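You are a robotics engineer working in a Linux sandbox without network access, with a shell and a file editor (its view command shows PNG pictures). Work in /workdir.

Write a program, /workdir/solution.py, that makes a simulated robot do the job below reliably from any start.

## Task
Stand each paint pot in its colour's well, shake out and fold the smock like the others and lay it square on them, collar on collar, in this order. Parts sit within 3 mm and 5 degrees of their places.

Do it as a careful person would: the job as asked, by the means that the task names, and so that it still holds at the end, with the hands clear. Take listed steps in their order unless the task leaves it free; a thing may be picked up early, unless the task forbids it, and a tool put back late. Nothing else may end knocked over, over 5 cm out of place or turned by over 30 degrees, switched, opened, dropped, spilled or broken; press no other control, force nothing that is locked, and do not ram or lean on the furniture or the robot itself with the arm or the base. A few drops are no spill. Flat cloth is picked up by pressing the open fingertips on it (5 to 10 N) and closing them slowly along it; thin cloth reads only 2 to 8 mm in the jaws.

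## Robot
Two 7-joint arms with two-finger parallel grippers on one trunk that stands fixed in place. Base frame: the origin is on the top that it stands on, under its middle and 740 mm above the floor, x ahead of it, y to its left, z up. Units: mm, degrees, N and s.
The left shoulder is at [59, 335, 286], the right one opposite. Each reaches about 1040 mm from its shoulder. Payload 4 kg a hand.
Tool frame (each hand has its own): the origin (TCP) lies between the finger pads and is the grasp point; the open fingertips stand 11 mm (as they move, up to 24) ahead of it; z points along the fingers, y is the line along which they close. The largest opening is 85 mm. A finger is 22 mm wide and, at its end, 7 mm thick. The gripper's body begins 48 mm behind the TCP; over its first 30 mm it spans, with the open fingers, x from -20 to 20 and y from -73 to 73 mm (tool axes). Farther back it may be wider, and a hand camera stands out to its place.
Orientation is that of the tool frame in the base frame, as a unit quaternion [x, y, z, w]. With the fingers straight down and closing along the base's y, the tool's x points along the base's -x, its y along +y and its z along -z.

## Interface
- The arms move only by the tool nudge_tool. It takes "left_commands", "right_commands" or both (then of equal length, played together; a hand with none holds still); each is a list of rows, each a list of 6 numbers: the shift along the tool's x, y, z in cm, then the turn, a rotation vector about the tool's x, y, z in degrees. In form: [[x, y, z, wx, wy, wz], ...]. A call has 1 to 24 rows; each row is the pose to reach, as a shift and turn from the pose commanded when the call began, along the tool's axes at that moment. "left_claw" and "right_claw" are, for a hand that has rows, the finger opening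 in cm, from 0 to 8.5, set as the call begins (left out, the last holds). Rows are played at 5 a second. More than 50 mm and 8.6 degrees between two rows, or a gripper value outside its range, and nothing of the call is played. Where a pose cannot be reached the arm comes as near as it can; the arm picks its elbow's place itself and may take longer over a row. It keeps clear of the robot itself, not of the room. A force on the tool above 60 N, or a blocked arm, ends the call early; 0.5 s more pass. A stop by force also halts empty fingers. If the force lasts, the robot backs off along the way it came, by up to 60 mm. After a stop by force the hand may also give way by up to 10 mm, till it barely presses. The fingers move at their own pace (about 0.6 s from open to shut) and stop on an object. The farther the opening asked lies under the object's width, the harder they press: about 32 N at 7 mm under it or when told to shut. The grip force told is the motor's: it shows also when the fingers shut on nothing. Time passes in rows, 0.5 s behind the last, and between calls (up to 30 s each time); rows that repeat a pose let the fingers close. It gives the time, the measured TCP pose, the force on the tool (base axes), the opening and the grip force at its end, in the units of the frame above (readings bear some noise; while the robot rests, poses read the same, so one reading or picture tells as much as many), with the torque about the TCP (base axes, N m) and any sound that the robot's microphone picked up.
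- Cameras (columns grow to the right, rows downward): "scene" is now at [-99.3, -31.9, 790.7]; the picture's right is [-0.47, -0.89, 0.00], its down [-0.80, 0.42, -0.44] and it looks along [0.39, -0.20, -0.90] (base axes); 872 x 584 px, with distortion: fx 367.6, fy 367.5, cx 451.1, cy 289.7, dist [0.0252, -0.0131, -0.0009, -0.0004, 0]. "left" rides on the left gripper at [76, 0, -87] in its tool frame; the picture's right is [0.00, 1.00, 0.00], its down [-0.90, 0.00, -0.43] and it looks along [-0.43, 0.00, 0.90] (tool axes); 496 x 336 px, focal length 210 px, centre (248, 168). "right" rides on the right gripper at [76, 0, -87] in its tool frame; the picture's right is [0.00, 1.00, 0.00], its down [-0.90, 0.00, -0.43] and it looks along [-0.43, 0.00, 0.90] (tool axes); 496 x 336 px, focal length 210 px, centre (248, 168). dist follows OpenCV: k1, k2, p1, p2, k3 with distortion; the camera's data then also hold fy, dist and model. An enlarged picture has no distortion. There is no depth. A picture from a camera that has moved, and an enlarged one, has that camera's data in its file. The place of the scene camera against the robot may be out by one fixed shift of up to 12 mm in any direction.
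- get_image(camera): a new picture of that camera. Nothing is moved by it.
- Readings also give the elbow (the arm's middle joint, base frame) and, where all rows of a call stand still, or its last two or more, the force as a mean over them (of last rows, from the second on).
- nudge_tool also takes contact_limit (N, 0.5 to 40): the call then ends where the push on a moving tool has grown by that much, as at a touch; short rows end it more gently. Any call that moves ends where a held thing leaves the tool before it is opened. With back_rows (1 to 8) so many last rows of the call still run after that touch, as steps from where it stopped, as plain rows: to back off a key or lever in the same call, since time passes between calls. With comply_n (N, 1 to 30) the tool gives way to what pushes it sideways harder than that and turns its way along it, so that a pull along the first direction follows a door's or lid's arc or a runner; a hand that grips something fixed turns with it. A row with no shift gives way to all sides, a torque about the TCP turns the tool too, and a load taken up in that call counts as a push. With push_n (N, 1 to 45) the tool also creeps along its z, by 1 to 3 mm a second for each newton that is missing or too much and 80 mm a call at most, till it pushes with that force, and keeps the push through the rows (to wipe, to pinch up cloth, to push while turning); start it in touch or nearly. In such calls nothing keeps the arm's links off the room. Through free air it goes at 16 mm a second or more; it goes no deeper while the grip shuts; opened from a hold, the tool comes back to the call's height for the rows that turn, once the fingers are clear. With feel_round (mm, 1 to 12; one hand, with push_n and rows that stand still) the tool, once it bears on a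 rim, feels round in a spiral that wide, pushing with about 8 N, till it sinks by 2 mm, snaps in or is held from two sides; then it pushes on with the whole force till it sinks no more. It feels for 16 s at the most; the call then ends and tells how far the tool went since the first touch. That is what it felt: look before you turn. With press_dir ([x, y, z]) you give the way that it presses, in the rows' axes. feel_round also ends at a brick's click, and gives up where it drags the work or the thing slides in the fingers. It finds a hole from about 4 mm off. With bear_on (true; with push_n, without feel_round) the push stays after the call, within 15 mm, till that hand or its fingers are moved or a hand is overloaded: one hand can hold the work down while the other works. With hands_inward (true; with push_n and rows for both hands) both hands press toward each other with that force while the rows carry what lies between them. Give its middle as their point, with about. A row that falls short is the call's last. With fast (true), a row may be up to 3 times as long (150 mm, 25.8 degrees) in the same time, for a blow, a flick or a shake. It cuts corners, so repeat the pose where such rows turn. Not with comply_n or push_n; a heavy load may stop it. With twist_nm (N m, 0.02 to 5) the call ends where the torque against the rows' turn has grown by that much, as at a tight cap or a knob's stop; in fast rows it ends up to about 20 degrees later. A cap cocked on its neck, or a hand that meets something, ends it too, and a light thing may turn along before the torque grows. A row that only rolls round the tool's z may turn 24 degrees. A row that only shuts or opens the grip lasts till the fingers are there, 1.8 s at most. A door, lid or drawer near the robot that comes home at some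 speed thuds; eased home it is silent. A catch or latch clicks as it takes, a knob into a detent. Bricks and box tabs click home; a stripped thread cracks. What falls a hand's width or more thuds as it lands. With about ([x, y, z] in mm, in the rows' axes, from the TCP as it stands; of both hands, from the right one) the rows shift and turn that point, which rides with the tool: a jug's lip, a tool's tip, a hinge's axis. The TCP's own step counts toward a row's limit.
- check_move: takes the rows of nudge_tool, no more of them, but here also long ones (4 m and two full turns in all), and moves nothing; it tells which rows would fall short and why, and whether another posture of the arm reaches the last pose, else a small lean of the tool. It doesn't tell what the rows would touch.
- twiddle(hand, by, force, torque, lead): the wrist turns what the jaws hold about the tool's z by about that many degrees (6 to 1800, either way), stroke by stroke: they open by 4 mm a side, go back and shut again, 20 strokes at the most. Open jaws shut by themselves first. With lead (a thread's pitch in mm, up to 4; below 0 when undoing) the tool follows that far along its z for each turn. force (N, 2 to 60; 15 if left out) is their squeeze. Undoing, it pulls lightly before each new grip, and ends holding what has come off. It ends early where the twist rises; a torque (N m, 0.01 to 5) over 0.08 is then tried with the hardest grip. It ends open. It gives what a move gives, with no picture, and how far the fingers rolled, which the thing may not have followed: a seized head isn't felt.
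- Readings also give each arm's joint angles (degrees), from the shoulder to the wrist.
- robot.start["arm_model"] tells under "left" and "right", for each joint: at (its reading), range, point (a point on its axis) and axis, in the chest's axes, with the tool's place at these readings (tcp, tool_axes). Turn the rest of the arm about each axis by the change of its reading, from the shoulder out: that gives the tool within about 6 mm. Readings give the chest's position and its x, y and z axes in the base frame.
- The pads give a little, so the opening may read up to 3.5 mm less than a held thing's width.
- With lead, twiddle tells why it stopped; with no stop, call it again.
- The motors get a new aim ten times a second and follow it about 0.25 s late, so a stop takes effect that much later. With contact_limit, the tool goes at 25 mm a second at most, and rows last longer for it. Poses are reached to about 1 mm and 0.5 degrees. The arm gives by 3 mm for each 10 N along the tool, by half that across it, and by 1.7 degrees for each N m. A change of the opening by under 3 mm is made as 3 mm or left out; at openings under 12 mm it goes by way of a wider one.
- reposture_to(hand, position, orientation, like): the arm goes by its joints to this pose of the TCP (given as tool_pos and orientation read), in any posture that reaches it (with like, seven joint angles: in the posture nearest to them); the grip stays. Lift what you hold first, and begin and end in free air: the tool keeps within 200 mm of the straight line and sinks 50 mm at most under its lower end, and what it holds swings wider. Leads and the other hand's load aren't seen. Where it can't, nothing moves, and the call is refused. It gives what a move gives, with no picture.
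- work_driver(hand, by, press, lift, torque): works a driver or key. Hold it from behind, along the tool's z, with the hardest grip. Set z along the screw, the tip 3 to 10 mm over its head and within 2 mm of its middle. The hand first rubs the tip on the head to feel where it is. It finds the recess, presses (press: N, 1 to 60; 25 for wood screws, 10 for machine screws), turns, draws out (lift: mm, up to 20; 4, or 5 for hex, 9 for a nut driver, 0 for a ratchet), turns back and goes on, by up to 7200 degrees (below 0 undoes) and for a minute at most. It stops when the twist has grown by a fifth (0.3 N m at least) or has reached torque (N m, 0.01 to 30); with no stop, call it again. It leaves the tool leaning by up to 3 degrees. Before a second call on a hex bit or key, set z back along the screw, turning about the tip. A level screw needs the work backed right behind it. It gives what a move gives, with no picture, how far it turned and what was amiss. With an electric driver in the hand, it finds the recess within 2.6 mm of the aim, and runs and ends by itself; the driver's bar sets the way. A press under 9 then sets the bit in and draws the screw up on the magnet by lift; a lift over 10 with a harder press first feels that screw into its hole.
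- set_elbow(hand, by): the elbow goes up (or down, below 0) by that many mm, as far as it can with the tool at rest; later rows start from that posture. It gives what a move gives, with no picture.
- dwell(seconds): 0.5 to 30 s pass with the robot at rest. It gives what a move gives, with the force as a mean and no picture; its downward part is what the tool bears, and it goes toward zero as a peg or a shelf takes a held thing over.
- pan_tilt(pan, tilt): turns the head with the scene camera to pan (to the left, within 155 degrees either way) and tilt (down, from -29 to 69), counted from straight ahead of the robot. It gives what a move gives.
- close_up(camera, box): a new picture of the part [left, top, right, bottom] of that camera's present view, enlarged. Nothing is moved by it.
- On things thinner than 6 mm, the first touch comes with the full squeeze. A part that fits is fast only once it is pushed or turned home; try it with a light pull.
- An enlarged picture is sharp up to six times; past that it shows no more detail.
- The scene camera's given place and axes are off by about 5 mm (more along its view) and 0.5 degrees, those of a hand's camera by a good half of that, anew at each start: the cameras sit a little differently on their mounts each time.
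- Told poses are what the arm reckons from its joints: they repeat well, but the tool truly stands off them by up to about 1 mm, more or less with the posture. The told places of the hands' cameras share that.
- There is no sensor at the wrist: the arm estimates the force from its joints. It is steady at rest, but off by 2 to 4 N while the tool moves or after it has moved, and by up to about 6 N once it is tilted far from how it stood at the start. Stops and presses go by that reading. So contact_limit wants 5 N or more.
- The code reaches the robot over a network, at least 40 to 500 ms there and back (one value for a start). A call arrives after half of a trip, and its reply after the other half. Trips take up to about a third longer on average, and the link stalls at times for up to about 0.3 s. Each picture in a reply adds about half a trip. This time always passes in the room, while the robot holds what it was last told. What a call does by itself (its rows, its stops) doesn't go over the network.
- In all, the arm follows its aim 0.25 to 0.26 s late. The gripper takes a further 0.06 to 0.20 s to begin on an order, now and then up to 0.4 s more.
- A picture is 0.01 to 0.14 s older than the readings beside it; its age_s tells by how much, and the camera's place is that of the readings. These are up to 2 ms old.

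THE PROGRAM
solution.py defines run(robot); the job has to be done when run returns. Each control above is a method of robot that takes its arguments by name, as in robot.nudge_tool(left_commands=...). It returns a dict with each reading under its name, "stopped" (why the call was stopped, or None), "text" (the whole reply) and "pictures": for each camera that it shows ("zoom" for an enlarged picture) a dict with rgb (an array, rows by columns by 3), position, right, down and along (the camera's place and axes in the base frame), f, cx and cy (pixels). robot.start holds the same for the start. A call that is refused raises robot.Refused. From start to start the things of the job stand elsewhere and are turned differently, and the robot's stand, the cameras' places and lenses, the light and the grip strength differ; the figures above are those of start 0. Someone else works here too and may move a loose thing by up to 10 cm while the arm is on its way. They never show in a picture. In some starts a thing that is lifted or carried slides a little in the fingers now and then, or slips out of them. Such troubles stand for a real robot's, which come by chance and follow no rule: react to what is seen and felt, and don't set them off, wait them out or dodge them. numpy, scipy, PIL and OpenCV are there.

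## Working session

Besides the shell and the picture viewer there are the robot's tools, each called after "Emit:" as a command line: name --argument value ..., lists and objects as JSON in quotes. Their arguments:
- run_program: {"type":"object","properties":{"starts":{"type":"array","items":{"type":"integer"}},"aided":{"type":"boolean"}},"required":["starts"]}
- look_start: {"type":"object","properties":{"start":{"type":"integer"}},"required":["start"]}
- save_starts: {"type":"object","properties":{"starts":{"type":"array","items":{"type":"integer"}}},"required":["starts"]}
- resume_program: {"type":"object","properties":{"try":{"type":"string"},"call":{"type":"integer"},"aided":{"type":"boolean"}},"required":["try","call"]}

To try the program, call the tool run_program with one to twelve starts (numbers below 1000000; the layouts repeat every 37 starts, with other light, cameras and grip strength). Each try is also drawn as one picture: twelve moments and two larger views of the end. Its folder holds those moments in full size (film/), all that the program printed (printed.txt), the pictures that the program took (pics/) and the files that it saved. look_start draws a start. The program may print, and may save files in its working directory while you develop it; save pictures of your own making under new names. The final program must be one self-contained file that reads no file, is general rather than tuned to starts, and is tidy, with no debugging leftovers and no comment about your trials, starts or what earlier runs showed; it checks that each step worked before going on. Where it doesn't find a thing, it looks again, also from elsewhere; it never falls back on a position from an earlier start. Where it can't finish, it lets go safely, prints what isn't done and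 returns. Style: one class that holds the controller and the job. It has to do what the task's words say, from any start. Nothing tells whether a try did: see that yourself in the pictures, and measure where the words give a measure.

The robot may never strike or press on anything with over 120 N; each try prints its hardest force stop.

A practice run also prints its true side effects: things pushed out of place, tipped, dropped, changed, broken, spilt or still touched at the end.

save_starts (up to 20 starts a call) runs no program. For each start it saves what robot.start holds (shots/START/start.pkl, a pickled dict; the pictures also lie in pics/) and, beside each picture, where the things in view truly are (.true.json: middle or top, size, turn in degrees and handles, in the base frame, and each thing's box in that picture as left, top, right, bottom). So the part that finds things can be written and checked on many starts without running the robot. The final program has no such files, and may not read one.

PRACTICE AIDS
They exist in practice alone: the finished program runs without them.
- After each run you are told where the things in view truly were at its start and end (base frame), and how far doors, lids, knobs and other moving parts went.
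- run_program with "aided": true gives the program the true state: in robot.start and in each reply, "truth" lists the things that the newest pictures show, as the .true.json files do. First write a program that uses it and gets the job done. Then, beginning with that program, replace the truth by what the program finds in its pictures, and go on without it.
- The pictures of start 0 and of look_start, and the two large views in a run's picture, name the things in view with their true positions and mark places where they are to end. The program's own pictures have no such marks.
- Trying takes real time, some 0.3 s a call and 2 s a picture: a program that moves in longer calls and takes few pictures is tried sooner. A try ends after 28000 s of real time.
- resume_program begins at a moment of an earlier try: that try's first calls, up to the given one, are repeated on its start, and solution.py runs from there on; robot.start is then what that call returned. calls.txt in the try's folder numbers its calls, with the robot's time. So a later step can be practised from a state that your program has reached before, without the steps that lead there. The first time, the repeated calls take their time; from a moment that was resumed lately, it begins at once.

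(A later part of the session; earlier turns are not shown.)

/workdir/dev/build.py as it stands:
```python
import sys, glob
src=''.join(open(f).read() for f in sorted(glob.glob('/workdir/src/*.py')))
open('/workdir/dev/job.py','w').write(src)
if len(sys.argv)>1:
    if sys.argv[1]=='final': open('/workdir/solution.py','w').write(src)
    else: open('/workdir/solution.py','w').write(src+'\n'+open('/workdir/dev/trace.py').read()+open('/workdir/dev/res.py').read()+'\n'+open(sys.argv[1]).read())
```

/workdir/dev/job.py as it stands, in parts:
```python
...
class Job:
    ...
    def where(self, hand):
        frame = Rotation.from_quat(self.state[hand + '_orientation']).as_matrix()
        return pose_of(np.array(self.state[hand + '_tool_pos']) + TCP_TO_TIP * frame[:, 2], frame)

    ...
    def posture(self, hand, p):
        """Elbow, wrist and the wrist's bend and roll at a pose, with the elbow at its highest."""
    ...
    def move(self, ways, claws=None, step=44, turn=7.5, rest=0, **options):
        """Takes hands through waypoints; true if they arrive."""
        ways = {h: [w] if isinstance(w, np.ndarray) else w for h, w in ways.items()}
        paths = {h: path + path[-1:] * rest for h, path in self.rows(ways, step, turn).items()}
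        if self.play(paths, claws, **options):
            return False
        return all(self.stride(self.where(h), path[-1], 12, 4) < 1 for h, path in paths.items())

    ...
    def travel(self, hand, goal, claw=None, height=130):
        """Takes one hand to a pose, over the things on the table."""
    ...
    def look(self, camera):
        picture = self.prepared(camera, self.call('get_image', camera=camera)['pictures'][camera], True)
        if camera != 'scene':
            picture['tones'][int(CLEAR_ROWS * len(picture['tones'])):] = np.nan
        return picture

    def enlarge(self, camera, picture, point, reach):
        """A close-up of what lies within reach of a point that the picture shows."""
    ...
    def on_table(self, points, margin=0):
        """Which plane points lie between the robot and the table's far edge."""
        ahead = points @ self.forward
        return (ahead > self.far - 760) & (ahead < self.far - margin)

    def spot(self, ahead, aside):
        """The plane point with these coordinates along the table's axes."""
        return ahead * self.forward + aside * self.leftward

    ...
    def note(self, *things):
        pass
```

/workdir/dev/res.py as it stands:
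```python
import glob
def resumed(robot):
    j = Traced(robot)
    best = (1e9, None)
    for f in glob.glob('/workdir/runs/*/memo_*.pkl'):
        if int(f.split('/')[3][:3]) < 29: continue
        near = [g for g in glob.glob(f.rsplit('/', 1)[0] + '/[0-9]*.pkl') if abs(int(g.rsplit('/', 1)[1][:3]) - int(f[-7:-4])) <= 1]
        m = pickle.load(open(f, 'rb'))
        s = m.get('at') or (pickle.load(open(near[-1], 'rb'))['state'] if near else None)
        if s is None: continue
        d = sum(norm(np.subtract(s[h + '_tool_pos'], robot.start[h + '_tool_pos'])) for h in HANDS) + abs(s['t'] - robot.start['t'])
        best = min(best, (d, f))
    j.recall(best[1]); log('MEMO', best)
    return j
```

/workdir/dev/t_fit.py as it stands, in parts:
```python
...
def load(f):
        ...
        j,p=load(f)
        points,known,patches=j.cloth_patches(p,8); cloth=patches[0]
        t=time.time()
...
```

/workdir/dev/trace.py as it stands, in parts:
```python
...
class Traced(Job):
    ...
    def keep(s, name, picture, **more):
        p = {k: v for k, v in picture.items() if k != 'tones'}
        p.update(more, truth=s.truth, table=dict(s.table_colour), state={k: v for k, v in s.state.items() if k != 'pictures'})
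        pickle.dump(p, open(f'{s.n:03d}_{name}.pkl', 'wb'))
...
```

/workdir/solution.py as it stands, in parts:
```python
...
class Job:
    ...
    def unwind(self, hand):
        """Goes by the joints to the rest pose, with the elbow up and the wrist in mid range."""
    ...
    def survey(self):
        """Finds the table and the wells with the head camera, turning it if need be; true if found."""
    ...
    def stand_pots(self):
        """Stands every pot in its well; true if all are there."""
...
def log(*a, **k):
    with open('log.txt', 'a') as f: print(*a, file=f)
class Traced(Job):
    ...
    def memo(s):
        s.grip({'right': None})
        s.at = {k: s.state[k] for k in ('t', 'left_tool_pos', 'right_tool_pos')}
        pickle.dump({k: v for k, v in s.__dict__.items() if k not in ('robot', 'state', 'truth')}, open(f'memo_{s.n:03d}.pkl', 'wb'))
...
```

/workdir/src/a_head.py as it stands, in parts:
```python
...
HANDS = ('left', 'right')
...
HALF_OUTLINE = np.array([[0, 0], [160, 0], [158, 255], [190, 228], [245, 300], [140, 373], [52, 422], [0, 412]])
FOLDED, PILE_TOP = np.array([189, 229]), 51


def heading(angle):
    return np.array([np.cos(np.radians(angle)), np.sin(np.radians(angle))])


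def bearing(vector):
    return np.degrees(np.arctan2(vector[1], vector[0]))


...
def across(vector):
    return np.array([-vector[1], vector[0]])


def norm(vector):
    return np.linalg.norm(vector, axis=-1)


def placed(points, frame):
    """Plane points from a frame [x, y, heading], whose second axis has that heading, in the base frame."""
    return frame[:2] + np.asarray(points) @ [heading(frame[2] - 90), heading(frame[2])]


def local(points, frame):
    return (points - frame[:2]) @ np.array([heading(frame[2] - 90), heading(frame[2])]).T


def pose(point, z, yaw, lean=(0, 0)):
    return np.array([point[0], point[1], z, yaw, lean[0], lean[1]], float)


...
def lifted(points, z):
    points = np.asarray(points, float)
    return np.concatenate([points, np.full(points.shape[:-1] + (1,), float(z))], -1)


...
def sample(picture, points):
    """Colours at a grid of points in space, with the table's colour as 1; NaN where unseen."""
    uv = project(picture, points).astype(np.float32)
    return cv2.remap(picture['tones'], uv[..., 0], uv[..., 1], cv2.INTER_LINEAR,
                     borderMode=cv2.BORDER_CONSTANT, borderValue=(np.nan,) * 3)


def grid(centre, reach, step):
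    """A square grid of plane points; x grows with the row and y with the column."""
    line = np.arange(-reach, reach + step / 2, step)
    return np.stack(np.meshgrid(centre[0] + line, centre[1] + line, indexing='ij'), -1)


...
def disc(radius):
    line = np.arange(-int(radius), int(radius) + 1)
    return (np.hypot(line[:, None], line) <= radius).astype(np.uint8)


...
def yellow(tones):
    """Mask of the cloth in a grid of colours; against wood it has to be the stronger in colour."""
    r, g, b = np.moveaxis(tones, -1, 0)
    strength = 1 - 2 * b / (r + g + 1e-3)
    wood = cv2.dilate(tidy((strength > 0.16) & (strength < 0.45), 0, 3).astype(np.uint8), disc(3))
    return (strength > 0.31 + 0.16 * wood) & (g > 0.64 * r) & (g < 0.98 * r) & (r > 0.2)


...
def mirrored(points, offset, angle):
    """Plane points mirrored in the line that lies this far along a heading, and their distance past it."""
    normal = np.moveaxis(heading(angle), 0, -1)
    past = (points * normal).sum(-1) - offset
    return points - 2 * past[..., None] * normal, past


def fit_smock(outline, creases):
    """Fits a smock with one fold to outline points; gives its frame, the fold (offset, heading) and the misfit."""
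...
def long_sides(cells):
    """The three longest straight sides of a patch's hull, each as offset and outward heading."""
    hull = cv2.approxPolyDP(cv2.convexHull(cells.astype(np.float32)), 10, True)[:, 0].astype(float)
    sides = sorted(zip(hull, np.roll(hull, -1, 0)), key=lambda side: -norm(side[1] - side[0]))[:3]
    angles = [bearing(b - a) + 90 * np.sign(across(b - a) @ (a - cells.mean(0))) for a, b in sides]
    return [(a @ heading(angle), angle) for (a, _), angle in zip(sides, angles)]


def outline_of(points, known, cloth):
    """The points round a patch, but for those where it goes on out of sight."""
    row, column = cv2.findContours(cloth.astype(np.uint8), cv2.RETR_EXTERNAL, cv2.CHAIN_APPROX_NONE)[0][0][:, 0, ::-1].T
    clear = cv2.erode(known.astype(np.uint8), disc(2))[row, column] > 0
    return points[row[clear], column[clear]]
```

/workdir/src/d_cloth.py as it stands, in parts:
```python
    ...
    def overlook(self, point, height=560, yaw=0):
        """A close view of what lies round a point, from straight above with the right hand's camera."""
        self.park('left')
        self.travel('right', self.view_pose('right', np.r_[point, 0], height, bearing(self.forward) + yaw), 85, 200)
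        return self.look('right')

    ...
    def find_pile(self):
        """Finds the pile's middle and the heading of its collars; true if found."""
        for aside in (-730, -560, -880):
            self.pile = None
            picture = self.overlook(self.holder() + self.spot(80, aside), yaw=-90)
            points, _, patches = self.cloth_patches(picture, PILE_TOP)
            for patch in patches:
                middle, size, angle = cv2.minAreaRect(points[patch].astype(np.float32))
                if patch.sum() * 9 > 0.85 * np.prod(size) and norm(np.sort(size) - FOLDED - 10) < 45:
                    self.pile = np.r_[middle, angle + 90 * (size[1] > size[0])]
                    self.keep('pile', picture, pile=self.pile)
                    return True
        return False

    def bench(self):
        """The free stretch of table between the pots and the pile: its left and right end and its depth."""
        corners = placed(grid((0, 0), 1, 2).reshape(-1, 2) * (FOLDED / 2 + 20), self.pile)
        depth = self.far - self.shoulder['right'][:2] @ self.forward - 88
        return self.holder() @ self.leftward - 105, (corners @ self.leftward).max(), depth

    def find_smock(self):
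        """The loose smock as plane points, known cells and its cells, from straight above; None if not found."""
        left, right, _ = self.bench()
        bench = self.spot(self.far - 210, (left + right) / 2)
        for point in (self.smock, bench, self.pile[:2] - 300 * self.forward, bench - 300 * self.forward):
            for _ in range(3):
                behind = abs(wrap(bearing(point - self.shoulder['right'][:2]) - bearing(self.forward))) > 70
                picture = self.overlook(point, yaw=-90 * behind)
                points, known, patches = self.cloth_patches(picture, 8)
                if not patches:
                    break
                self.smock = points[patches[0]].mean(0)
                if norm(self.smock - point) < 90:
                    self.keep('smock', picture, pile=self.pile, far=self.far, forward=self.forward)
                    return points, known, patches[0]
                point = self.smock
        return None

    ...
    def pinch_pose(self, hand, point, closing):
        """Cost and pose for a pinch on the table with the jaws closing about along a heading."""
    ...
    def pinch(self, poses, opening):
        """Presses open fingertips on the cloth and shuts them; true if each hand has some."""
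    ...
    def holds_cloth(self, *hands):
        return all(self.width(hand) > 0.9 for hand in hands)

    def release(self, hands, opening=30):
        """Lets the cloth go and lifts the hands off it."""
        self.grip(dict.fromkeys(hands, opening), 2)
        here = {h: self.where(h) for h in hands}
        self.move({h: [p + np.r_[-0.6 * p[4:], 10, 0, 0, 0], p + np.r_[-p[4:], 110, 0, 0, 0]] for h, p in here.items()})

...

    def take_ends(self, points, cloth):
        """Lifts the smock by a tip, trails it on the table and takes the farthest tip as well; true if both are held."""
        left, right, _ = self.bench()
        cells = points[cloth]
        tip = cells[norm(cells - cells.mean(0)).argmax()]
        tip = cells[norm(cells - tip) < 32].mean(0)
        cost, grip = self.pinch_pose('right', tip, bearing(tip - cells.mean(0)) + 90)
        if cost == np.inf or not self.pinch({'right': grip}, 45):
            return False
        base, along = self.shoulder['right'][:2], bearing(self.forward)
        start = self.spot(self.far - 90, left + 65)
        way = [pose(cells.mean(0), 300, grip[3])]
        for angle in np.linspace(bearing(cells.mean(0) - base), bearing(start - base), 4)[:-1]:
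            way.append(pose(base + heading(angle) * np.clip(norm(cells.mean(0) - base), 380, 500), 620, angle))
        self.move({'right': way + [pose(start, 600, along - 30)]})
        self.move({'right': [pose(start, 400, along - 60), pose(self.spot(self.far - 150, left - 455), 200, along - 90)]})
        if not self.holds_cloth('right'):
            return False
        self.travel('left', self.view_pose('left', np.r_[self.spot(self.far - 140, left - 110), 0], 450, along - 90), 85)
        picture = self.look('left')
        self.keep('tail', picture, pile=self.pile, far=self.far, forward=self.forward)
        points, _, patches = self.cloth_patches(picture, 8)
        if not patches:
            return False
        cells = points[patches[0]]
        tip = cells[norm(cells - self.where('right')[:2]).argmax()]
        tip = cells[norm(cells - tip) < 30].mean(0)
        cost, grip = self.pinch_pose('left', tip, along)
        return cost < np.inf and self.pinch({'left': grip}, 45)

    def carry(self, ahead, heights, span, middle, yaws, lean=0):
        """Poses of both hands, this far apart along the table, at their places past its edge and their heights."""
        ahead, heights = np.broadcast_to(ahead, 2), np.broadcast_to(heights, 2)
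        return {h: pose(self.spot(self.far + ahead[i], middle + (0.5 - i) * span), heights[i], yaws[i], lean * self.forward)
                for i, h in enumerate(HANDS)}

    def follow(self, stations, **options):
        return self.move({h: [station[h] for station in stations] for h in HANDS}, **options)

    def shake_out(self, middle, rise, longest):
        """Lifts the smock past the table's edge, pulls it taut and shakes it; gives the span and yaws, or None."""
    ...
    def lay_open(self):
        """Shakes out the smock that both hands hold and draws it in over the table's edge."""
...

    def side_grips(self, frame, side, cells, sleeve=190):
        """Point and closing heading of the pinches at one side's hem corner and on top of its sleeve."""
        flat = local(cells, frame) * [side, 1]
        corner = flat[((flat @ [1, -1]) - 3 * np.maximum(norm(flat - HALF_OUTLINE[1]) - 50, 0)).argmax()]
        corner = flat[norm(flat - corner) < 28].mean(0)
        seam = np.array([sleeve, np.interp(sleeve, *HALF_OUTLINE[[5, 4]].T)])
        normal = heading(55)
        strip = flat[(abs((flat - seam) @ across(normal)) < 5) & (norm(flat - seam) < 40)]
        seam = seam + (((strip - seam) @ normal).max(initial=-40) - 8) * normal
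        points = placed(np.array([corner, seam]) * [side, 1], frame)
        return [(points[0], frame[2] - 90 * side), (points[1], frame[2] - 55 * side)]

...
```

```bash
cd /workdir; python - <<'E'
s=open('src/d_cloth.py').read()
a=s.index('    def side_grips(')
s=s[:a]+'''    def side_grips(self, frame, side, cells):
        """Point and closing heading of the pinches at one side's hem corner and on top of its sleeve."""
        flat = local(cells, frame) * [side, 1]
        corner = flat[((flat @ [1, -1]) - 3 * np.maximum(norm(flat - HALF_OUTLINE[1]) - 50, 0)).argmax()]
        corner = placed(flat[norm(flat - corner) < 28].mean(0) * [side, 1], frame)
        normal = heading(55)
        for lateral in range(SLEEVE_GRIP, 140, -5):
            seam = np.array([lateral, np.interp(lateral, *HALF_OUTLINE[[5, 4]].T)])
            strip = flat[(abs((flat - seam) @ across(normal)) < 5) & (norm(flat - seam) < 40)]
            seam = placed((seam + (((strip - seam) @ normal).max(initial=-40) - 8) * normal) * [side, 1], frame)
            if self.on_table(seam, 22):
                break
        return [(corner, frame[2] - 90 * side), (seam, frame[2] - 55 * side)]

    def pinch_both(self, grips, opening=30):
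        """Pinches at two points, the one on the left with the left hand; true if both hold."""
        grips = sorted(grips, key=lambda grip: -grip[0] @ self.leftward)
        options = {h: self.pinch_pose(h, *grip) for h, grip in zip(HANDS, grips)}
        self.note('pinch', options)
        return all(cost < np.inf for cost, _ in options.values()) and self.pinch({h: o[1] for h, o in options.items()}, opening)

    def lay_side(self, frame, grips):
        """Shakes out the smock that is held by one side, draws it in over the table's edge and folds that side in."""
        left, _, depth = self.bench()
        collar_left = heading(frame[2]) @ self.leftward > 0
        rise = np.array([collar_left, not collar_left]) * (abs(local(grips[1][0], frame)[0]) - 138)
        middle = left - (275 if collar_left else 205)
        held = self.shake_out(middle, rise, 370)
        if held:
            span, yaws = held[0] - 16, held[1]
            fold = max(-355, -depth)
            self.follow([self.carry(40, 230 + rise, span, middle, yaws), self.carry(-170, 200 + rise, span, middle, yaws),
                         self.carry(fold, 95 + 1.3 * rise, span, middle, yaws)], step=35)
            self.keep('drag', self.look('scene'))
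            landing = fold + 38 + rise
            self.follow([self.carry(fold, 48 + rise, span, middle, yaws, -5),
                         self.carry(landing - 15, 32 + rise / 3, span, middle, yaws, -28),
                         self.carry(landing, 18, span, middle, yaws, -35)], step=18)
            self.keep('land', self.look('scene'))
            self.smock = self.spot(self.far + fold + 150, left - 245)
        self.release(HANDS, self.forward)
        return bool(held)

    def fold_over(self, hands, line):
        """Carries what the hands have pinched in an arc over a line (offset, heading), and lets it go there."""
        ways = {}
        for hand in hands:
            here = self.where(hand)
            way = mirrored(here[:2], *line)[0] - here[:2]
            ways[hand] = [pose(here[:2] + share * way, 18 + rise * norm(way) / 2, here[3], -lean * way / norm(way))
                          for share, rise, lean in ((0.2, 0.4, 0), (0.5, 0.7, 10), (0.8, 0.4, 28), (1, 0, 35))]
        self.move(ways, step=20)
        self.keep('over' + 'one' * (len(hands) == 1), self.look('scene'))
        held = self.holds_cloth(*hands)
        self.release(hands, way / norm(way))
        return held

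    def fold_hem(self, strip):
        """Folds the hem of a strip (frame at the middle of the hem, length) up toward the collar."""
        frame, length = strip
        cost, grip = self.pinch_pose('right', placed([0, 8], frame), frame[2])
        if cost == np.inf or not self.pinch({'right': grip}, 30):
            return False
        return self.fold_over(['right'], (frame[:2] @ heading(frame[2]) + length - FOLDED[1] + 6, frame[2]))

    def stack(self, frame):
        """Scoops the folded smock up at its fold (the frame's origin), turns it over and lays it on the pile."""
        inward, outward = heading(frame[2]), -heading(self.pile[2])

        def ways(side):
            scoop = [pose(placed([0, s], frame), z, frame[2] + side, 35 * inward) for s, z in ((-16, 90), (2, 17.5), (30, 15.8))]
            lay = [pose(self.pile[:2] + s * outward, PILE_TOP + z, bearing(outward) + side, -lean * outward)
                   for s, z, lean in ((-150, 260, 0), (-150, 170, 0), (-60, 160, 0), (20, 120, 15), (68, 55, 30), (85, 22, 35))]
            return scoop, lay

        scoop, lay = min(map(ways, (90, -90)), key=lambda way: max(abs(self.posture('right', p)[3]) for p in way[0] + way[1]))
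        self.travel('right', scoop[0], 50)
        self.move({'right': scoop[1:]}, step=15)
        self.grip({'right': 0}, 3)
        self.keep('scoopone', self.look('scene'))
        if not self.holds_cloth('right'):
            return False
        self.move({'right': [pose(placed([0, 55], frame), 90, scoop[0][3], 30 * inward),
                             pose(placed([0, 110], frame), 180, scoop[0][3], 15 * inward),
                             pose(placed([0, 130], frame), 310, scoop[0][3], 10 * inward), lay[0]]}, step=30, rest=6)
        self.keep('carryone', self.look('scene'))
        self.move({'right': lay[1:]}, step=20)
        self.keep('layone', self.look('scene'))
        held = self.holds_cloth('right')
        self.release(['right'], outward)
        return held
'''
s=s.replace('''    def release(self, hands, opening=30):
        """Lets the cloth go and lifts the hands off it."""
        self.grip(dict.fromkeys(hands, opening), 2)
        here = {h: self.where(h) for h in hands}
        self.move({h: [p + np.r_[-0.6 * p[4:], 10, 0, 0, 0], p + np.r_[-p[4:], 110, 0, 0, 0]] for h, p in here.items()})''','''    def release(self, hands, way=np.zeros(2)):
        """Lets the cloth go, strokes its end down along a way and lifts the hands off it."""
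        self.grip(dict.fromkeys(hands, 30), 2)
        self.move({h: [self.where(h) + np.r_[way * s, z, 0, 0, 0] for s, z in ((30, 4), (40, 30), (40, 110))] for h in hands},
                  step=28)''')
s=s.replace('''                    self.pile = np.r_[middle, angle + 90 * (size[1] > size[0])]
''','''                    self.pile = np.r_[middle, angle + 90 * (size[1] > size[0])]
                    picture = self.enlarge('right', picture, np.r_[middle, PILE_TOP], 140)
                    self.pile = max(self.pile, self.pile + [0, 0, 180], key=lambda frame: seams(picture, frame))
''')
open('src/d_cloth.py','w').write(s)
s=open('src/a_head.py').read()
s=s.replace("FOLDED, PILE_TOP = np.array([189, 229]), 51","FOLDED, PILE_TOP = np.array([189, 229]), 51\nSLEEVE_GRIP = 195   # how far to the side a sleeve is pinched")
s+='''

def seams(picture, frame):
    """How much a folded smock shows of the dark lines of a neckband at the end that its frame points to."""
    tones = sample(picture, lifted(placed(grid((0, 0), 45, 1) * [1, 0.6] + [0, 68], frame), PILE_TOP))
    light = cv2.blur(np.nan_to_num(tones[..., 0]), (1, 5))
    lines = cv2.morphologyEx(light, cv2.MORPH_BLACKHAT, np.ones((1, 13), np.uint8))
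    plain = cv2.erode(yellow(tones).astype(np.uint8), disc(6))
    return (plain * lines).mean()
'''
open('src/a_head.py','w').write(s)
E
cd dev; python build.py; python - <<'E'
from t_fit import *
for f in sorted(glob.glob('/workdir/runs/029*/*pile.pkl')):
    j,p=load(f); print(f,p['pile'],[round(float(seams(p,p['pile']+[0,0,a])),4) for a in (0,180)])
E
```

```text
/workdir/runs/029_start20/148_pile.pkl [ 300. -536.  178.] [0.0097, 0.0023]
/workdir/runs/029_start22/168_pile.pkl [ 300. -753.  173.] [0.0103, 0.0023]
/workdir/runs/029_start6/133_pile.pkl [ 751. -328.   34.] [0.0024, 0.0094]
/workdir/runs/029_start9/138_pile.pkl [ 412. -537.    2.] [0.002, 0.0103]
```

```bash
cd /workdir; python - <<'E'
s=open('src/d_cloth.py').read()
s=s.replace('''        """The loose smock as plane points, known cells and its cells, from straight above; None if not found."""''','''        """The points of the loose smock, those of its outline, and whether its painted front is up; None if not found."""''')
s=s.replace('''                    return points, known, patches[0]
''','''                    inner = points[cv2.erode(patches[0].astype(np.uint8), disc(4)) > 0]
                    r, g, b = sample(picture, lifted(inner[None], 8))[0].T
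                    paint = ((g < 0.62 * r) | (g > r) | (b > 0.62 * g)).sum()
                    self.note('paint', paint)
                    return points[patches[0]], outline_of(points, known, patches[0]), paint > 40
''')
s=s.replace('''    def take_ends(self, points, cloth):''','''    def take_ends(self, cells):''').replace('''        cells = points[cloth]
        tip = cells[norm(cells - cells.mean(0)).argmax()]''','''        tip = cells[norm(cells - cells.mean(0)).argmax()]''')
s=s.replace('''    def fold_hem(self, strip):
        """Folds the hem of a strip (frame at the middle of the hem, length) up toward the collar."""
        frame, length = strip
''','''    def fold_hem(self, frame, length):
        """Folds the hem of a strip (with its frame at the middle of the hem) up toward the collar."""
''')
open('src/d_cloth.py','w').write(s)
s=open('src/a_head.py').read()
s+='''

def boxed(cells, rough):
    """The frame (at the middle of its low end, about along a heading) and the width and length of an oblong patch."""
    angle = rough + (cv2.minAreaRect(cells.astype(np.float32))[2] - rough + 45) % 90 - 45
    flat = local(cells, np.r_[0, 0, angle])
    low, high = np.percentile(flat[:, 0], [2, 98])
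    middle, width = (low + high) / 2, (high - low) / 0.96
    end = flat[abs(flat[:, 0] - middle) < 20, 1].min(initial=flat[:, 1].mean())
    return np.r_[placed([middle, end], np.r_[0, 0, angle]), angle], np.array([width, flat[:, 1].max() - end])
'''
open('src/a_head.py','w').write(s)
E
cat > dev/c3.py <<'E'
def tell(j, what):
    t = [t for t in j.truth or [] if 'own_corners' in t]
    log('TRUTH', what, t)
def finish(j, cells, frame, crease, side):
    if not j.pinch_both(j.side_grips(frame, side, cells)): return print('far pinch failed')
    j.fold_over(HANDS, (crease[0] - FOLDED[0] - 8, crease[1]))
    cells = j.find_smock()[0]; tell(j, 'strip'); j.memo()
    frame, size = boxed(cells, frame[2]); log('NOTE strip', frame, size)
    if not j.fold_hem(frame, size[1]): return print('hem failed')
    cells = j.find_smock()[0]; tell(j, 'pack')
    frame, size = boxed(cells, frame[2]); log('NOTE pack', frame, size); j.memo()
    print('stack', j.stack(frame), size)
    j.keep('final', j.overlook(j.pile[:2], 450, -90), centre=j.pile[:2], z=70, reach=180); tell(j, 'final')
def loop(j, rounds=0):
    for _ in range(7):
        cells, outline, front = j.find_smock(); tell(j, 'look'); j.memo()
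        frame, crease, misfit = fit_smock(outline, long_sides(cells))
        log('NOTE fit', frame, np.array(crease), misfit, front, len(cells) * 9 / 100)
        side = min((1, -1), key=lambda s: mirrored(placed([[160 * s, 0], [190 * s, 338]], frame), *crease)[1].max())
        if misfit > 8 or len(cells) * 9 < 60000:
            rounds = 0
            if j.take_ends(cells): j.lay_open()
            else: j.release(HANDS)
        elif rounds >= 2 and not front:
            return finish(j, cells, frame, crease, side)
        else:
            grips = j.side_grips(frame, side, cells)
            if j.pinch_both(grips): rounds = (rounds + 1) * j.lay_side(frame, grips)
            else: j.release(HANDS)
def run(robot):
    j = Traced(robot)
    j.survey()
    for h in HANDS: j.unwind(h)
    print('pots', j.stand_pots())
    j.find_pile(); log('NOTE pile', j.pile, j.bench())
    j.smock = j.pile[:2] - 300 * j.forward
    loop(j)
E
python dev/build.py dev/c3.py; python -c "import ast;ast.parse(open('solution.py').read())"; sed -i 's/points,known,patches=j.cloth_patches(p,8); cloth=patches\[0\]/points,known,patches=j.cloth_patches(p,8); cloth=patches[0]/' dev/t_fit.py
```

```text
(no output)
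```

Emit:
run_program --starts '[20,22,6,9,34,1]' --aided true

```text
start 20: the program ran to its end; ended at 478 s after 268 calls; force stops 0; side effects: poster black on the floor; picture: runs/031_start20/film.png
truly, at the start (base frame, mm): paint pot middle [339.0, 244.0, 32.0], turned -33.0 degrees; paint pot middle [461.0, 121.0, 18.0], turned -94.0 degrees; paint pot middle [315.0, 97.0, 32.0], turned 100.0 degrees; paint pot middle [407.0, 241.0, 32.0], turned -88.0 degrees; paint pot middle [315.0, 165.0, 32.0], turned 150.0 degrees; yellow painting smock middle [-49.0, -615.0, 32.0], its own corners (two of the hem, then the upper outer ends) [[-58.0, -694.0, 1.0], [-54.0, -621.0, 1.0], [57.0, -584.0, 1.0], [-134.0, -656.0, 1.0]], the middle of its top edge [-12.0, -537.0, 5.0], 20% lying open; pots board middle [270.0, 165.0, 5.0], turned 90.0 degrees; beech pot holder middle [188.0, 165.0, 18.0], turned 90.0 degrees; folded smock middle [299.0, -530.0, 40.0], turned 88.0 degrees; folded smock middle [289.0, -530.0, 19.0], turned 85.0 degrees; smock board middle [294.0, -534.0, 5.0], turned 87.0 degrees
truly, at the end (base frame, mm): paint pot middle [160.0, 107.0, 40.0], turned -18.0 degrees; paint pot middle [159.0, 164.0, 40.0], turned -145.0 degrees; paint pot middle [160.0, 224.0, 40.0], turned 176.0 degrees; paint pot middle [831.0, 171.0, -721.0], turned 108.0 degrees; paint pot middle [220.0, 223.0, 40.0], turned 165.0 degrees; yellow painting smock middle [242.0, -534.0, 61.0], its own corners (two of the hem, then the upper outer ends) [[266.0, -522.0, 65.0], [293.0, -533.0, 59.0], [156.0, -434.0, 14.0], [169.0, -630.0, 20.0]], the middle of its top edge [138.0, -512.0, 4.0], 30% lying open; folded smock middle [313.0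, -555.0, 40.0], turned 95.0 degrees; folded smock middle [293.0, -536.0, 19.0], turned 85.0 degrees; smock board middle [297.0, -536.0, 5.0], turned 86.0 degrees; pots board middle [270.0, 165.0, 5.0], turned 90.0 degrees
pots False
stack True [184.4 258. ]

start 22: the program ran to its end; ended at 486 s after 286 calls; force stops 0; side effects: poster black on the floor; picture: runs/031_start22/film.png
truly, at the start (base frame, mm): paint pot middle [351.0, 61.0, 18.0], turned -6.0 degrees; paint pot middle [464.0, -116.0, 18.0], turned -86.0 degrees; paint pot middle [347.0, -156.0, 32.0], turned -144.0 degrees; paint pot middle [465.0, -24.0, 19.0], turned 98.0 degrees; paint pot middle [280.0, -98.0, 32.0], turned -90.0 degrees; yellow painting smock middle [-34.0, -864.0, 32.0], its own corners (two of the hem, then the upper outer ends) [[-1.0, -936.0, 1.0], [-35.0, -871.0, 1.0], [40.0, -782.0, 1.0], [-86.0, -942.0, 1.0]], the middle of its top edge [-43.0, -778.0, 5.0], 20% lying open; folded smock middle [300.0, -748.0, 40.0], turned 84.0 degrees; folded smock middle [290.0, -745.0, 19.0], turned 81.0 degrees; smock board middle [295.0, -752.0, 5.0], turned 83.0 degrees; pots board middle [270.0, -85.0, 5.0], turned 90.0 degrees; beech pot holder middle [188.0, -85.0, 18.0], turned 90.0 degrees
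truly, at the end (base frame, mm): paint pot middle [156.0, -140.0, 40.0], turned -38.0 degrees; paint pot middle [156.0, -82.0, 40.0], turned -80.0 degrees; paint pot middle [156.0, -24.0, 40.0], turned -145.0 degrees; paint pot middle [216.0, -24.0, 40.0], turned -75.0 degrees; yellow painting smock middle [252.0, -751.0, 59.0], its own corners (two of the hem, then the upper outer ends) [[199.0, -804.0, 52.0], [247.0, -756.0, 52.0], [155.0, -636.0, 9.0], [140.0, -801.0, 9.0]], the middle of its top edge [161.0, -701.0, 20.0], 30% lying open; folded smock middle [300.0, -748.0, 40.0], turned 84.0 degrees; folded smock middle [290.0, -745.0, 19.0], turned 81.0 degrees; smock board middle [295.0, -752.0, 5.0], turned 83.0 degrees
pots False
stack True [184.4 270. ]

start 6: the program ran to its end; ended at 622 s after 280 calls; force stops 0; side effects: none; picture: runs/031_start6/film.png
truly, at the start (base frame, mm): paint pot middle [180.0, 313.0, 23.0], turned -180.0 degrees; paint pot middle [396.0, 139.0, 32.0], turned 2.0 degrees; paint pot middle [353.0, 199.0, 32.0], turned 94.0 degrees; paint pot middle [299.0, 267.0, 32.0], turned 93.0 degrees; paint pot middle [265.0, 187.0, 32.0], turned 29.0 degrees; yellow painting smock middle [607.0, -610.0, 32.0], its own corners (two of the hem, then the upper outer ends) [[649.0, -677.0, 2.0], [607.0, -618.0, 1.0], [670.0, -519.0, 1.0], [566.0, -695.0, 1.0]], the middle of its top edge [586.0, -526.0, 5.0], 20% lying open; folded smock middle [751.0, -326.0, 40.0], turned 123.0 degrees; pots board middle [251.0, 130.0, 5.0], turned 135.0 degrees; folded smock middle [742.0, -332.0, 19.0], turned 121.0 degrees; smock board middle [749.0, -333.0, 5.0], turned 122.0 degrees; beech pot holder middle [193.0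, 72.0, 18.0], turned 135.0 degrees
truly, at the end (base frame, mm): paint pot middle [216.0, 9.0, 40.0], turned 149.0 degrees; paint pot middle [176.0, 51.0, 40.0], turned 31.0 degrees; paint pot middle [134.0, 92.0, 40.0], turned 107.0 degrees; paint pot middle [259.0, 51.0, 40.0], turned 78.0 degrees; paint pot middle [177.0, 135.0, 40.0], turned 29.0 degrees; yellow painting smock middle [637.0, -341.0, 46.0], its own corners (two of the hem, then the upper outer ends) [[670.0, -376.0, 74.0], [768.0, -339.0, 55.0], [633.0, -284.0, 14.0], [575.0, -294.0, 13.0]], the middle of its top edge [578.0, -299.0, 2.0], 24% lying open; folded smock middle [781.0, -324.0, 40.0], turned 138.0 degrees; folded smock middle [747.0, -333.0, 19.0], turned 123.0 degrees; smock board middle [749.0, -333.0, 5.0], turned 122.0 degrees
pots True
stack True [189.3 292.7]

start 9: the program ran to its end; ended at 459 s after 226 calls; force stops 0; side effects: none; picture: runs/031_start9/film.png
truly, at the start (base frame, mm): paint pot middle [361.0, 399.0, 23.0], turned -162.0 degrees; paint pot middle [510.0, 145.0, 32.0], turned -131.0 degrees; paint pot middle [423.0, 132.0, 32.0], turned 175.0 degrees; paint pot middle [480.0, 311.0, 32.0], turned 124.0 degrees; paint pot middle [415.0, 215.0, 32.0], turned 150.0 degrees; yellow painting smock middle [84.0, -521.0, 32.0], its own corners (two of the hem, then the upper outer ends) [[113.0, -595.0, 1.0], [83.0, -529.0, 1.0], [163.0, -444.0, 1.0], [28.0, -597.0, 1.0]], the middle of its top edge [80.0, -435.0, 5.0], 21% lying open; pots board middle [370.0, 215.0, 5.0], turned 90.0 degrees; beech pot holder middle [288.0, 215.0, 18.0], turned 90.0 degrees
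truly, at the end (base frame, mm): paint pot middle [259.0, 159.0, 40.0], turned 139.0 degrees; paint pot middle [259.0, 216.0, 40.0], turned -161.0 degrees; paint pot middle [258.0, 275.0, 40.0], turned 176.0 degrees; paint pot middle [319.0, 159.0, 40.0], turned 95.0 degrees; paint pot middle [318.0, 275.0, 40.0], turned 150.0 degrees; yellow painting smock middle [317.0, -118.0, 10.0], its own corners (two of the hem, then the upper outer ends) [[259.0, 78.0, 14.0], [366.0, 106.0, 18.0], [330.0, -239.0, 19.0], [337.0, -213.0, 12.0]], the middle of its top edge [332.0, -308.0, 3.0], 51% lying open; beech pot holder middle [289.0, 216.0, 18.0], turned 90.0 degrees; pots board middle [370.0, 215.0, 5.0], turned 90.0 degrees
pots True
hem failed

start 34: the program ran to its end; ended at 492 s after 256 calls; force stops 0; side effects: none; picture: runs/031_start34/film.png
truly, at the start (base frame, mm): paint pot middle [382.0, 56.0, 23.0], turned 16.0 degrees; paint pot middle [515.0, -179.0, 32.0], turned 119.0 degrees; paint pot middle [415.0, -153.0, 32.0], turned 100.0 degrees; paint pot middle [492.0, -20.0, 32.0], turned -150.0 degrees; paint pot middle [440.0, -94.0, 32.0], turned 95.0 degrees; yellow painting smock middle [91.0, -886.0, 32.0], its own corners (two of the hem, then the upper outer ends) [[103.0, -964.0, 1.0], [88.0, -893.0, 1.0], [186.0, -828.0, 1.0], [19.0, -947.0, 1.0]], the middle of its top edge [106.0, -801.0, 5.0], 21% lying open; folded smock middle [400.0, -798.0, 40.0], turned 76.0 degrees; folded smock middle [390.0, -797.0, 19.0], turned 74.0 degrees; smock board middle [393.0, -801.0, 5.0], turned 75.0 degrees; pots board middle [370.0, -85.0, 5.0], turned 90.0 degrees; beech pot holder middle [288.0, -85.0, 18.0], turned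 90.0 degrees
truly, at the end (base frame, mm): paint pot middle [258.0, -142.0, 40.0], turned 8.0 degrees; paint pot middle [260.0, -85.0, 40.0], turned 145.0 degrees; paint pot middle [260.0, -27.0, 40.0], turned 130.0 degrees; paint pot middle [320.0, -144.0, 40.0], turned -150.0 degrees; paint pot middle [320.0, -28.0, 40.0], turned 109.0 degrees; yellow painting smock middle [367.0, -795.0, 65.0], its own corners (two of the hem, then the upper outer ends) [[359.0, -824.0, 63.0], [360.0, -758.0, 52.0], [259.0, -711.0, 34.0], [275.0, -798.0, 34.0]], the middle of its top edge [291.0, -751.0, 36.0], 29% lying open; folded smock middle [400.0, -798.0, 40.0], turned 76.0 degrees; folded smock middle [390.0, -797.0, 19.0], turned 74.0 degrees; smock board middle [393.0, -801.0, 5.0], turned 75.0 degrees
pots True
stack True [179.7 268.9]

start 1: the program ran to its end; ended at 445 s after 243 calls; force stops 0; side effects: none; picture: runs/031_start1/film.png
truly, at the start (base frame, mm): paint pot middle [446.0, 179.0, 23.0], turned -34.0 degrees; paint pot middle [496.0, -13.0, 32.0], turned -17.0 degrees; paint pot middle [415.0, -53.0, 32.0], turned 100.0 degrees; paint pot middle [506.0, 94.0, 32.0], turned -109.0 degrees; paint pot middle [385.0, 17.0, 32.0], turned -74.0 degrees; yellow painting smock middle [110.0, -748.0, 32.0], its own corners (two of the hem, then the upper outer ends) [[105.0, -827.0, 1.0], [105.0, -754.0, 1.0], [214.0, -711.0, 1.0], [27.0, -793.0, 1.0]], the middle of its top edge [142.0, -668.0, 5.0], 21% lying open; folded smock middle [384.0, -702.0, 40.0], turned 95.0 degrees; pots board middle [370.0, 15.0, 5.0], turned 90.0 degrees; folded smock middle [371.0, -709.0, 19.0], turned 92.0 degrees; beech pot holder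 middle [288.0, 15.0, 18.0], turned 90.0 degrees; smock board middle [379.0, -707.0, 5.0], turned 93.0 degrees
truly, at the end (base frame, mm): paint pot middle [258.0, -44.0, 40.0], turned -34.0 degrees; paint pot middle [259.0, 15.0, 40.0], turned 13.0 degrees; paint pot middle [258.0, 73.0, 40.0], turned 100.0 degrees; paint pot middle [318.0, -43.0, 40.0], turned -109.0 degrees; paint pot middle [318.0, 73.0, 40.0], turned -59.0 degrees; yellow painting smock middle [349.0, -713.0, 69.0], its own corners (two of the hem, then the upper outer ends) [[271.0, -729.0, 42.0], [312.0, -672.0, 52.0], [251.0, -656.0, 42.0], [271.0, -758.0, 41.0]], the middle of its top edge [266.0, -732.0, 53.0], 25% lying open; folded smock middle [391.0, -719.0, 40.0], turned 100.0 degrees; folded smock middle [372.0, -712.0, 19.0], turned 93.0 degrees; smock board middle [379.0, -707.0, 5.0], turned 93.0 degrees
pots True
stack True [190.3 221.4]
```

```bash
cd /workdir/dev; for s in 20 22 6 9 34 1; do echo == $s; grep -h "NOTE \(fit\|span\|strip\|pack\|paint\)" ../runs/031_start$s/log.txt | cut -c6-100 | tr '\n' ';'; echo; ls ../runs/031_start$s/*.pkl | grep -v memo | xargs -n1 basename | tr '\n' ' ' | sed 's/.pkl//g'; echo; done
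```

```text
== 20
paint 128;fit [ -31.9 -945.4   77.2] [ -70.7 -198.9] 11.86070347806549 True 294.66;span 456.11533066177213;paint 31;fit [ 15.8 -48.1 312. ] [-132.  -184.3] 4.282296132212692 False 843.3;span 357.7311031439381;paint 129;fit [195.5  27.9 276.8] [-142.2 -177.8] 7.425823258420158 True 970.11;span 324.05414033779454;paint 0;fit [230.   42.6 271.5] [-146.6 -178.4] 2.7870327289674113 False 1085.76;paint 0;strip [248.8  45.9 270. ] [187.5 429. ];paint 58;pack [ 248.1 -124.6  270. ] [184.4 258. ];
152_pile 157_smock 169_tail 178_hang 184_smock 195_hang 197_drag 199_land 204_smock 214_hang 216_drag 218_land 224_smock 231_over 237_smock 244_overone 251_smock 257_scoopone 261_carryone 263_layone 268_final 
== 22
paint 122;fit [-322.2 -985.3   37.5] [-584.9 -232.5] 11.729628775994472 True 296.1;span 429.4674317401585;paint 52;fit [  33.7 -328.   318. ] [-154.2 -182.1] 5.14349947121742 True 847.53;span 357.60352010247567;paint 141;fit [ 218.1 -213.9  273.8] [-142.8 -179.2] 4.2197056990849875 True 1061.91;span 357.376095950668;paint 0;fit [ 229.4 -208.   276.8] [-132.5 -176.7] 3.8458738972407507 False 1122.75;paint 0;strip [ 245.6 -202.8  272. ] [182.1 432.4];paint 71;pack [ 255.5 -355.1  270. ] [184.4 270. ];
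171_pile 176_smock 185_tail 194_hang 200_smock 211_hang 213_drag 215_land 221_smock 232_hang 234_drag 236_land 242_smock 249_over 254_smock 262_overone 267_smock 274_scoopone 279_carryone 281_layone 285_final 
== 6
paint 120;fit [ 816.7 -866.7  115.5] [-241.  -157.4] 12.07201414112361 True 294.12;span 463.17926206062384;paint 242;fit [ 224.3 -222.1    1.5] [ -59.  -132.1] 4.396837081235421 True 989.28;span 359.1773631133234;paint 0;fit [328.3 -22.4 313.5] [ -93.7 -132. ] 5.225446753382519 False 1067.94;span 359.20609412936113;paint 175;fit [312.8   4.7 311.2] [-122.8 -135.1] 3.7360964783287787 True 1098.36;span 358.42948483714616;paint 0;fit [307.2 -23.9 315.8] [-103.7 -133. ] 4.430811868964854 False 1053.36;paint 0;strip [314.2  -6.8 313.2] [189.3 424.2];paint 32;pack [ 410.6 -102.   311.2] [189.3 292.7];
151_pile 155_smock 165_tail 175_hang 181_smock 191_hang 193_drag 195_land 201_smock 212_hang 214_drag 216_land 222_smock 232_hang 234_drag 236_land 242_smock 249_over 255_smock 262_overone 266_smock 271_scoopone 274_carryone 276_layone 280_final 
== 9
paint 113;fit [ 130.2 -833.    85.5] [  75.9 -171.7] 11.503865711794163 True 304.38;span 407.80185973131444;paint 56;fit [134.4  23.8 307.5] [-208.4 -180.6] 5.579562046289555 True 854.46;span 356.49314112256195;paint 134;fit [269.7  77.7 274.5] [-208.3 -177.4] 6.648295048781828 True 965.52;span 304.51642937937095;paint 0;fit [291.2 102.5 274.5] [-216.2 -178. ] 4.3181948653398186 False 1085.67;paint 0;strip [313.2 106.8 270. ] [184.4 423. ];
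136_pile 138_smock 150_tail 160_hang 166_smock 177_hang 179_drag 181_land 188_smock 199_hang 201_drag 203_land 209_smock 216_over 222_smock 
== 34
paint 105;fit [  170.4 -1209.4    90. ] [ -46.8 -182.6] 11.467697832759747 True 288.54;span 478.28996483446906;paint 248;fit [  95.5 -321.3  317.2] [-193.7 -179.3] 4.062361731074494 True 933.03;span 357.2545716780539;paint 0;fit [ 267.6 -232.1  276.8] [-192.4 -176.2] 5.399012659182658 False 1012.41;span 358.39132377653715;paint 139;fit [ 306.7 -223.   269.2] [-211.5 -178.5] 3.1843954667873424 True 1087.83;span 354.09968854716425;paint 0;fit [ 313.6 -232.8  268.5] [-206.9 -178. ] 3.9195719871047108 False 1091.16;paint 0;strip [ 301.9 -233.9  272.4] [180.9 419.9];paint 19;pack [ 310.8 -381.7  271.7] [179.7 268.9];
130_pile 132_smock 142_tail 151_hang 157_smock 167_hang 169_drag 171_land 176_smock 187_hang 189_drag 191_land 197_smock 207_hang 209_drag 211_land 216_smock 223_over 229_smock 235_overone 240_smock 246_scoopone 249_carryone 251_layone 255_final 
== 1
paint 138;fit [  144.3 -1075.8    80.2] [-218.2 -195.3] 11.49222187470984 True 290.79;span 460.0182002019791;paint 51;fit [  71.9 -216.9  318. ] [-175.3 -177.5] 5.910590591493051 True 803.25;span 357.70697185457675;paint 143;fit [ 290.4 -118.3  271.5] [-207.8 -178.5] 4.4393350883993685 True 1051.83;span 357.6165448257495;paint 0;fit [ 302.1 -119.9  270. ] [-208.5 -178.1] 3.3545667869902305 False 1087.74;paint 6;strip [ 313.4 -117.6  270.9] [187.6 429.9];paint 139;pack [ 321.4 -322.3  268.3] [190.3 221.4];
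133_pile 135_smock 145_tail 155_hang 161_smock 171_hang 173_drag 175_land 182_smock 192_hang 194_drag 196_land 201_smock 207_over 212_smock 219_overone 226_smock 232_scoopone 237_carryone 239_layone 243_final 
```

```bash
cd /workdir/dev; cat > last.py <<'E'
"""python last.py RUN starts n : the last n top views (smock/final) of each start"""
import sys,glob,subprocess
run,starts,n=sys.argv[1],sys.argv[2].split(','),int(sys.argv[3])
kinds=sys.argv[5].split(',') if len(sys.argv)>5 else ['smock','final']
pats=[]
for s in starts:
    fs=[f for f in sorted(glob.glob(f'/workdir/runs/{run}_start{s}/[0-9]*.pkl')) if any(f.endswith('_'+k+'.pkl') for k in kinds)][-n:]
    fs=fs[:1]*(n-len(fs))+fs
    pats+=[f[14:-4] for f in fs]
subprocess.run(['python','show.py',str(n),sys.argv[4] if len(sys.argv)>4 else '1800']+pats,cwd='/workdir/dev')
E
python last.py 031 20,22,6,9,34,1 5 1750
```

```text
(no output)
```

View /workdir/dev/v.jpg

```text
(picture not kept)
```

```bash
cd /workdir/dev; for s in 20 22 6 9 34 1; do echo == $s; awk '/NOTE strip/{f=1} f' ../runs/031_start$s/log.txt | grep -A1 "right_claw=0" | grep " R " | cut -c1-100; done; python last.py 031 22,1 4 1600 overone,scoopone,carryone,layone; grep -n "black\|left the tool\|thud" ../runs/031_start20/log.txt | cut -c1-250 | head -20
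```

```text
== 20
      R n=2 [248.8  34.7   2.4   0.3   0.1  -0.2] w=1.9 F=[0.3, -2.1, 5.3] q=[50, 41, -18, 113, 24, 
      R n=3 [ 248.6 -153.8   15.3  179.9   -0.   -34.4] w=7.6 F=[0.9, 1.7, 1.3] q=[37, 53, -38, 113,
== 22
      R n=2 [ 243.3 -211.7    4.2    2.   -16.    -0.5] w=2.3 F=[-0.3, -1.1, 7.0] q=[-116, -53, -115
      R n=3 [ 256.2 -385.3   16.3 -177.2   -8.4  -32.3] w=3.6 F=[-1.6, 0.7, 1.9] q=[-8, 54, -50, 138
== 6
      R n=2 [321.3 -15.6   2.   43.4   0.3  -0.5] w=2.5 F=[0.1, -2.6, 7.6] q=[40, 40, -14, 113, 20, 
      R n=3 [ 430.6 -123.9   15.5   41.1   23.1  -26.2] w=3.1 F=[-0.8, -0.3, -1.3] q=[41, 48, -20, 1
== 9
      R n=2 [315.   97.8  10.2  -0.1   0.2   0.1] w=0.0 F=[0.6, 2.2, 0.7] q=[75, 46, 25, 96, -27, 43
== 34
      R n=2 [ 301.8 -242.4    3.1    2.5   -7.9   -0.4] w=2.4 F=[-2.7, -2.9, 7.6] q=[-131, -43, -129
      R n=3 [ 311.8 -411.3   15.8    1.8    1.1  -34.9] w=3.5 F=[-1.0, 0.9, 0.1] q=[-121, -55, -123,
== 1
      R n=2 [ 312.3 -127.9    2.9    0.8   -0.1   -0.2] w=3.1 F=[-2.2, 0.1, 6.4] q=[19, 37, -27, 129
      R n=3 [ 320.4 -352.1   16.4  178.2   -1.   -35. ] w=3.6 F=[0.2, 2.1, 0.4] q=[7, 48, -34, 131, 
14:NOTE ring black [220.9 102.2  27. ] 0.79 0.76
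23:NOTE ring black [219.1 109.   27. ] 0.1 0.05
34:NOTE ring black [220.7 108.8  27. ] 0.8 0.81
45:NOTE ring black [212.  94.  27.] 0.0 0.0
57:NOTE ring black [219.1 101.4  27. ] 0.8 0.84
66:NOTE ring black [221.5 103.4  27. ] 0.82 0.87
77:NOTE ring black [221.3 107.2  27. ] 0.79 0.86
88:NOTE ring black [222.6 103.8  27. ] 0.77 0.85
211:NOTE pot black [407.8 240.3  54.5] 0.93 [411.6 243.6  19.8 102.4] 0.38
212:NOTE route black 0.8795766933320834 right [array([407.8, 240.3,  36. ,  60. ,   0. ,   0. ]), array([218.6, 106.2,  44.5,  45. ,   0. ,   0. ]), 38, True]
```

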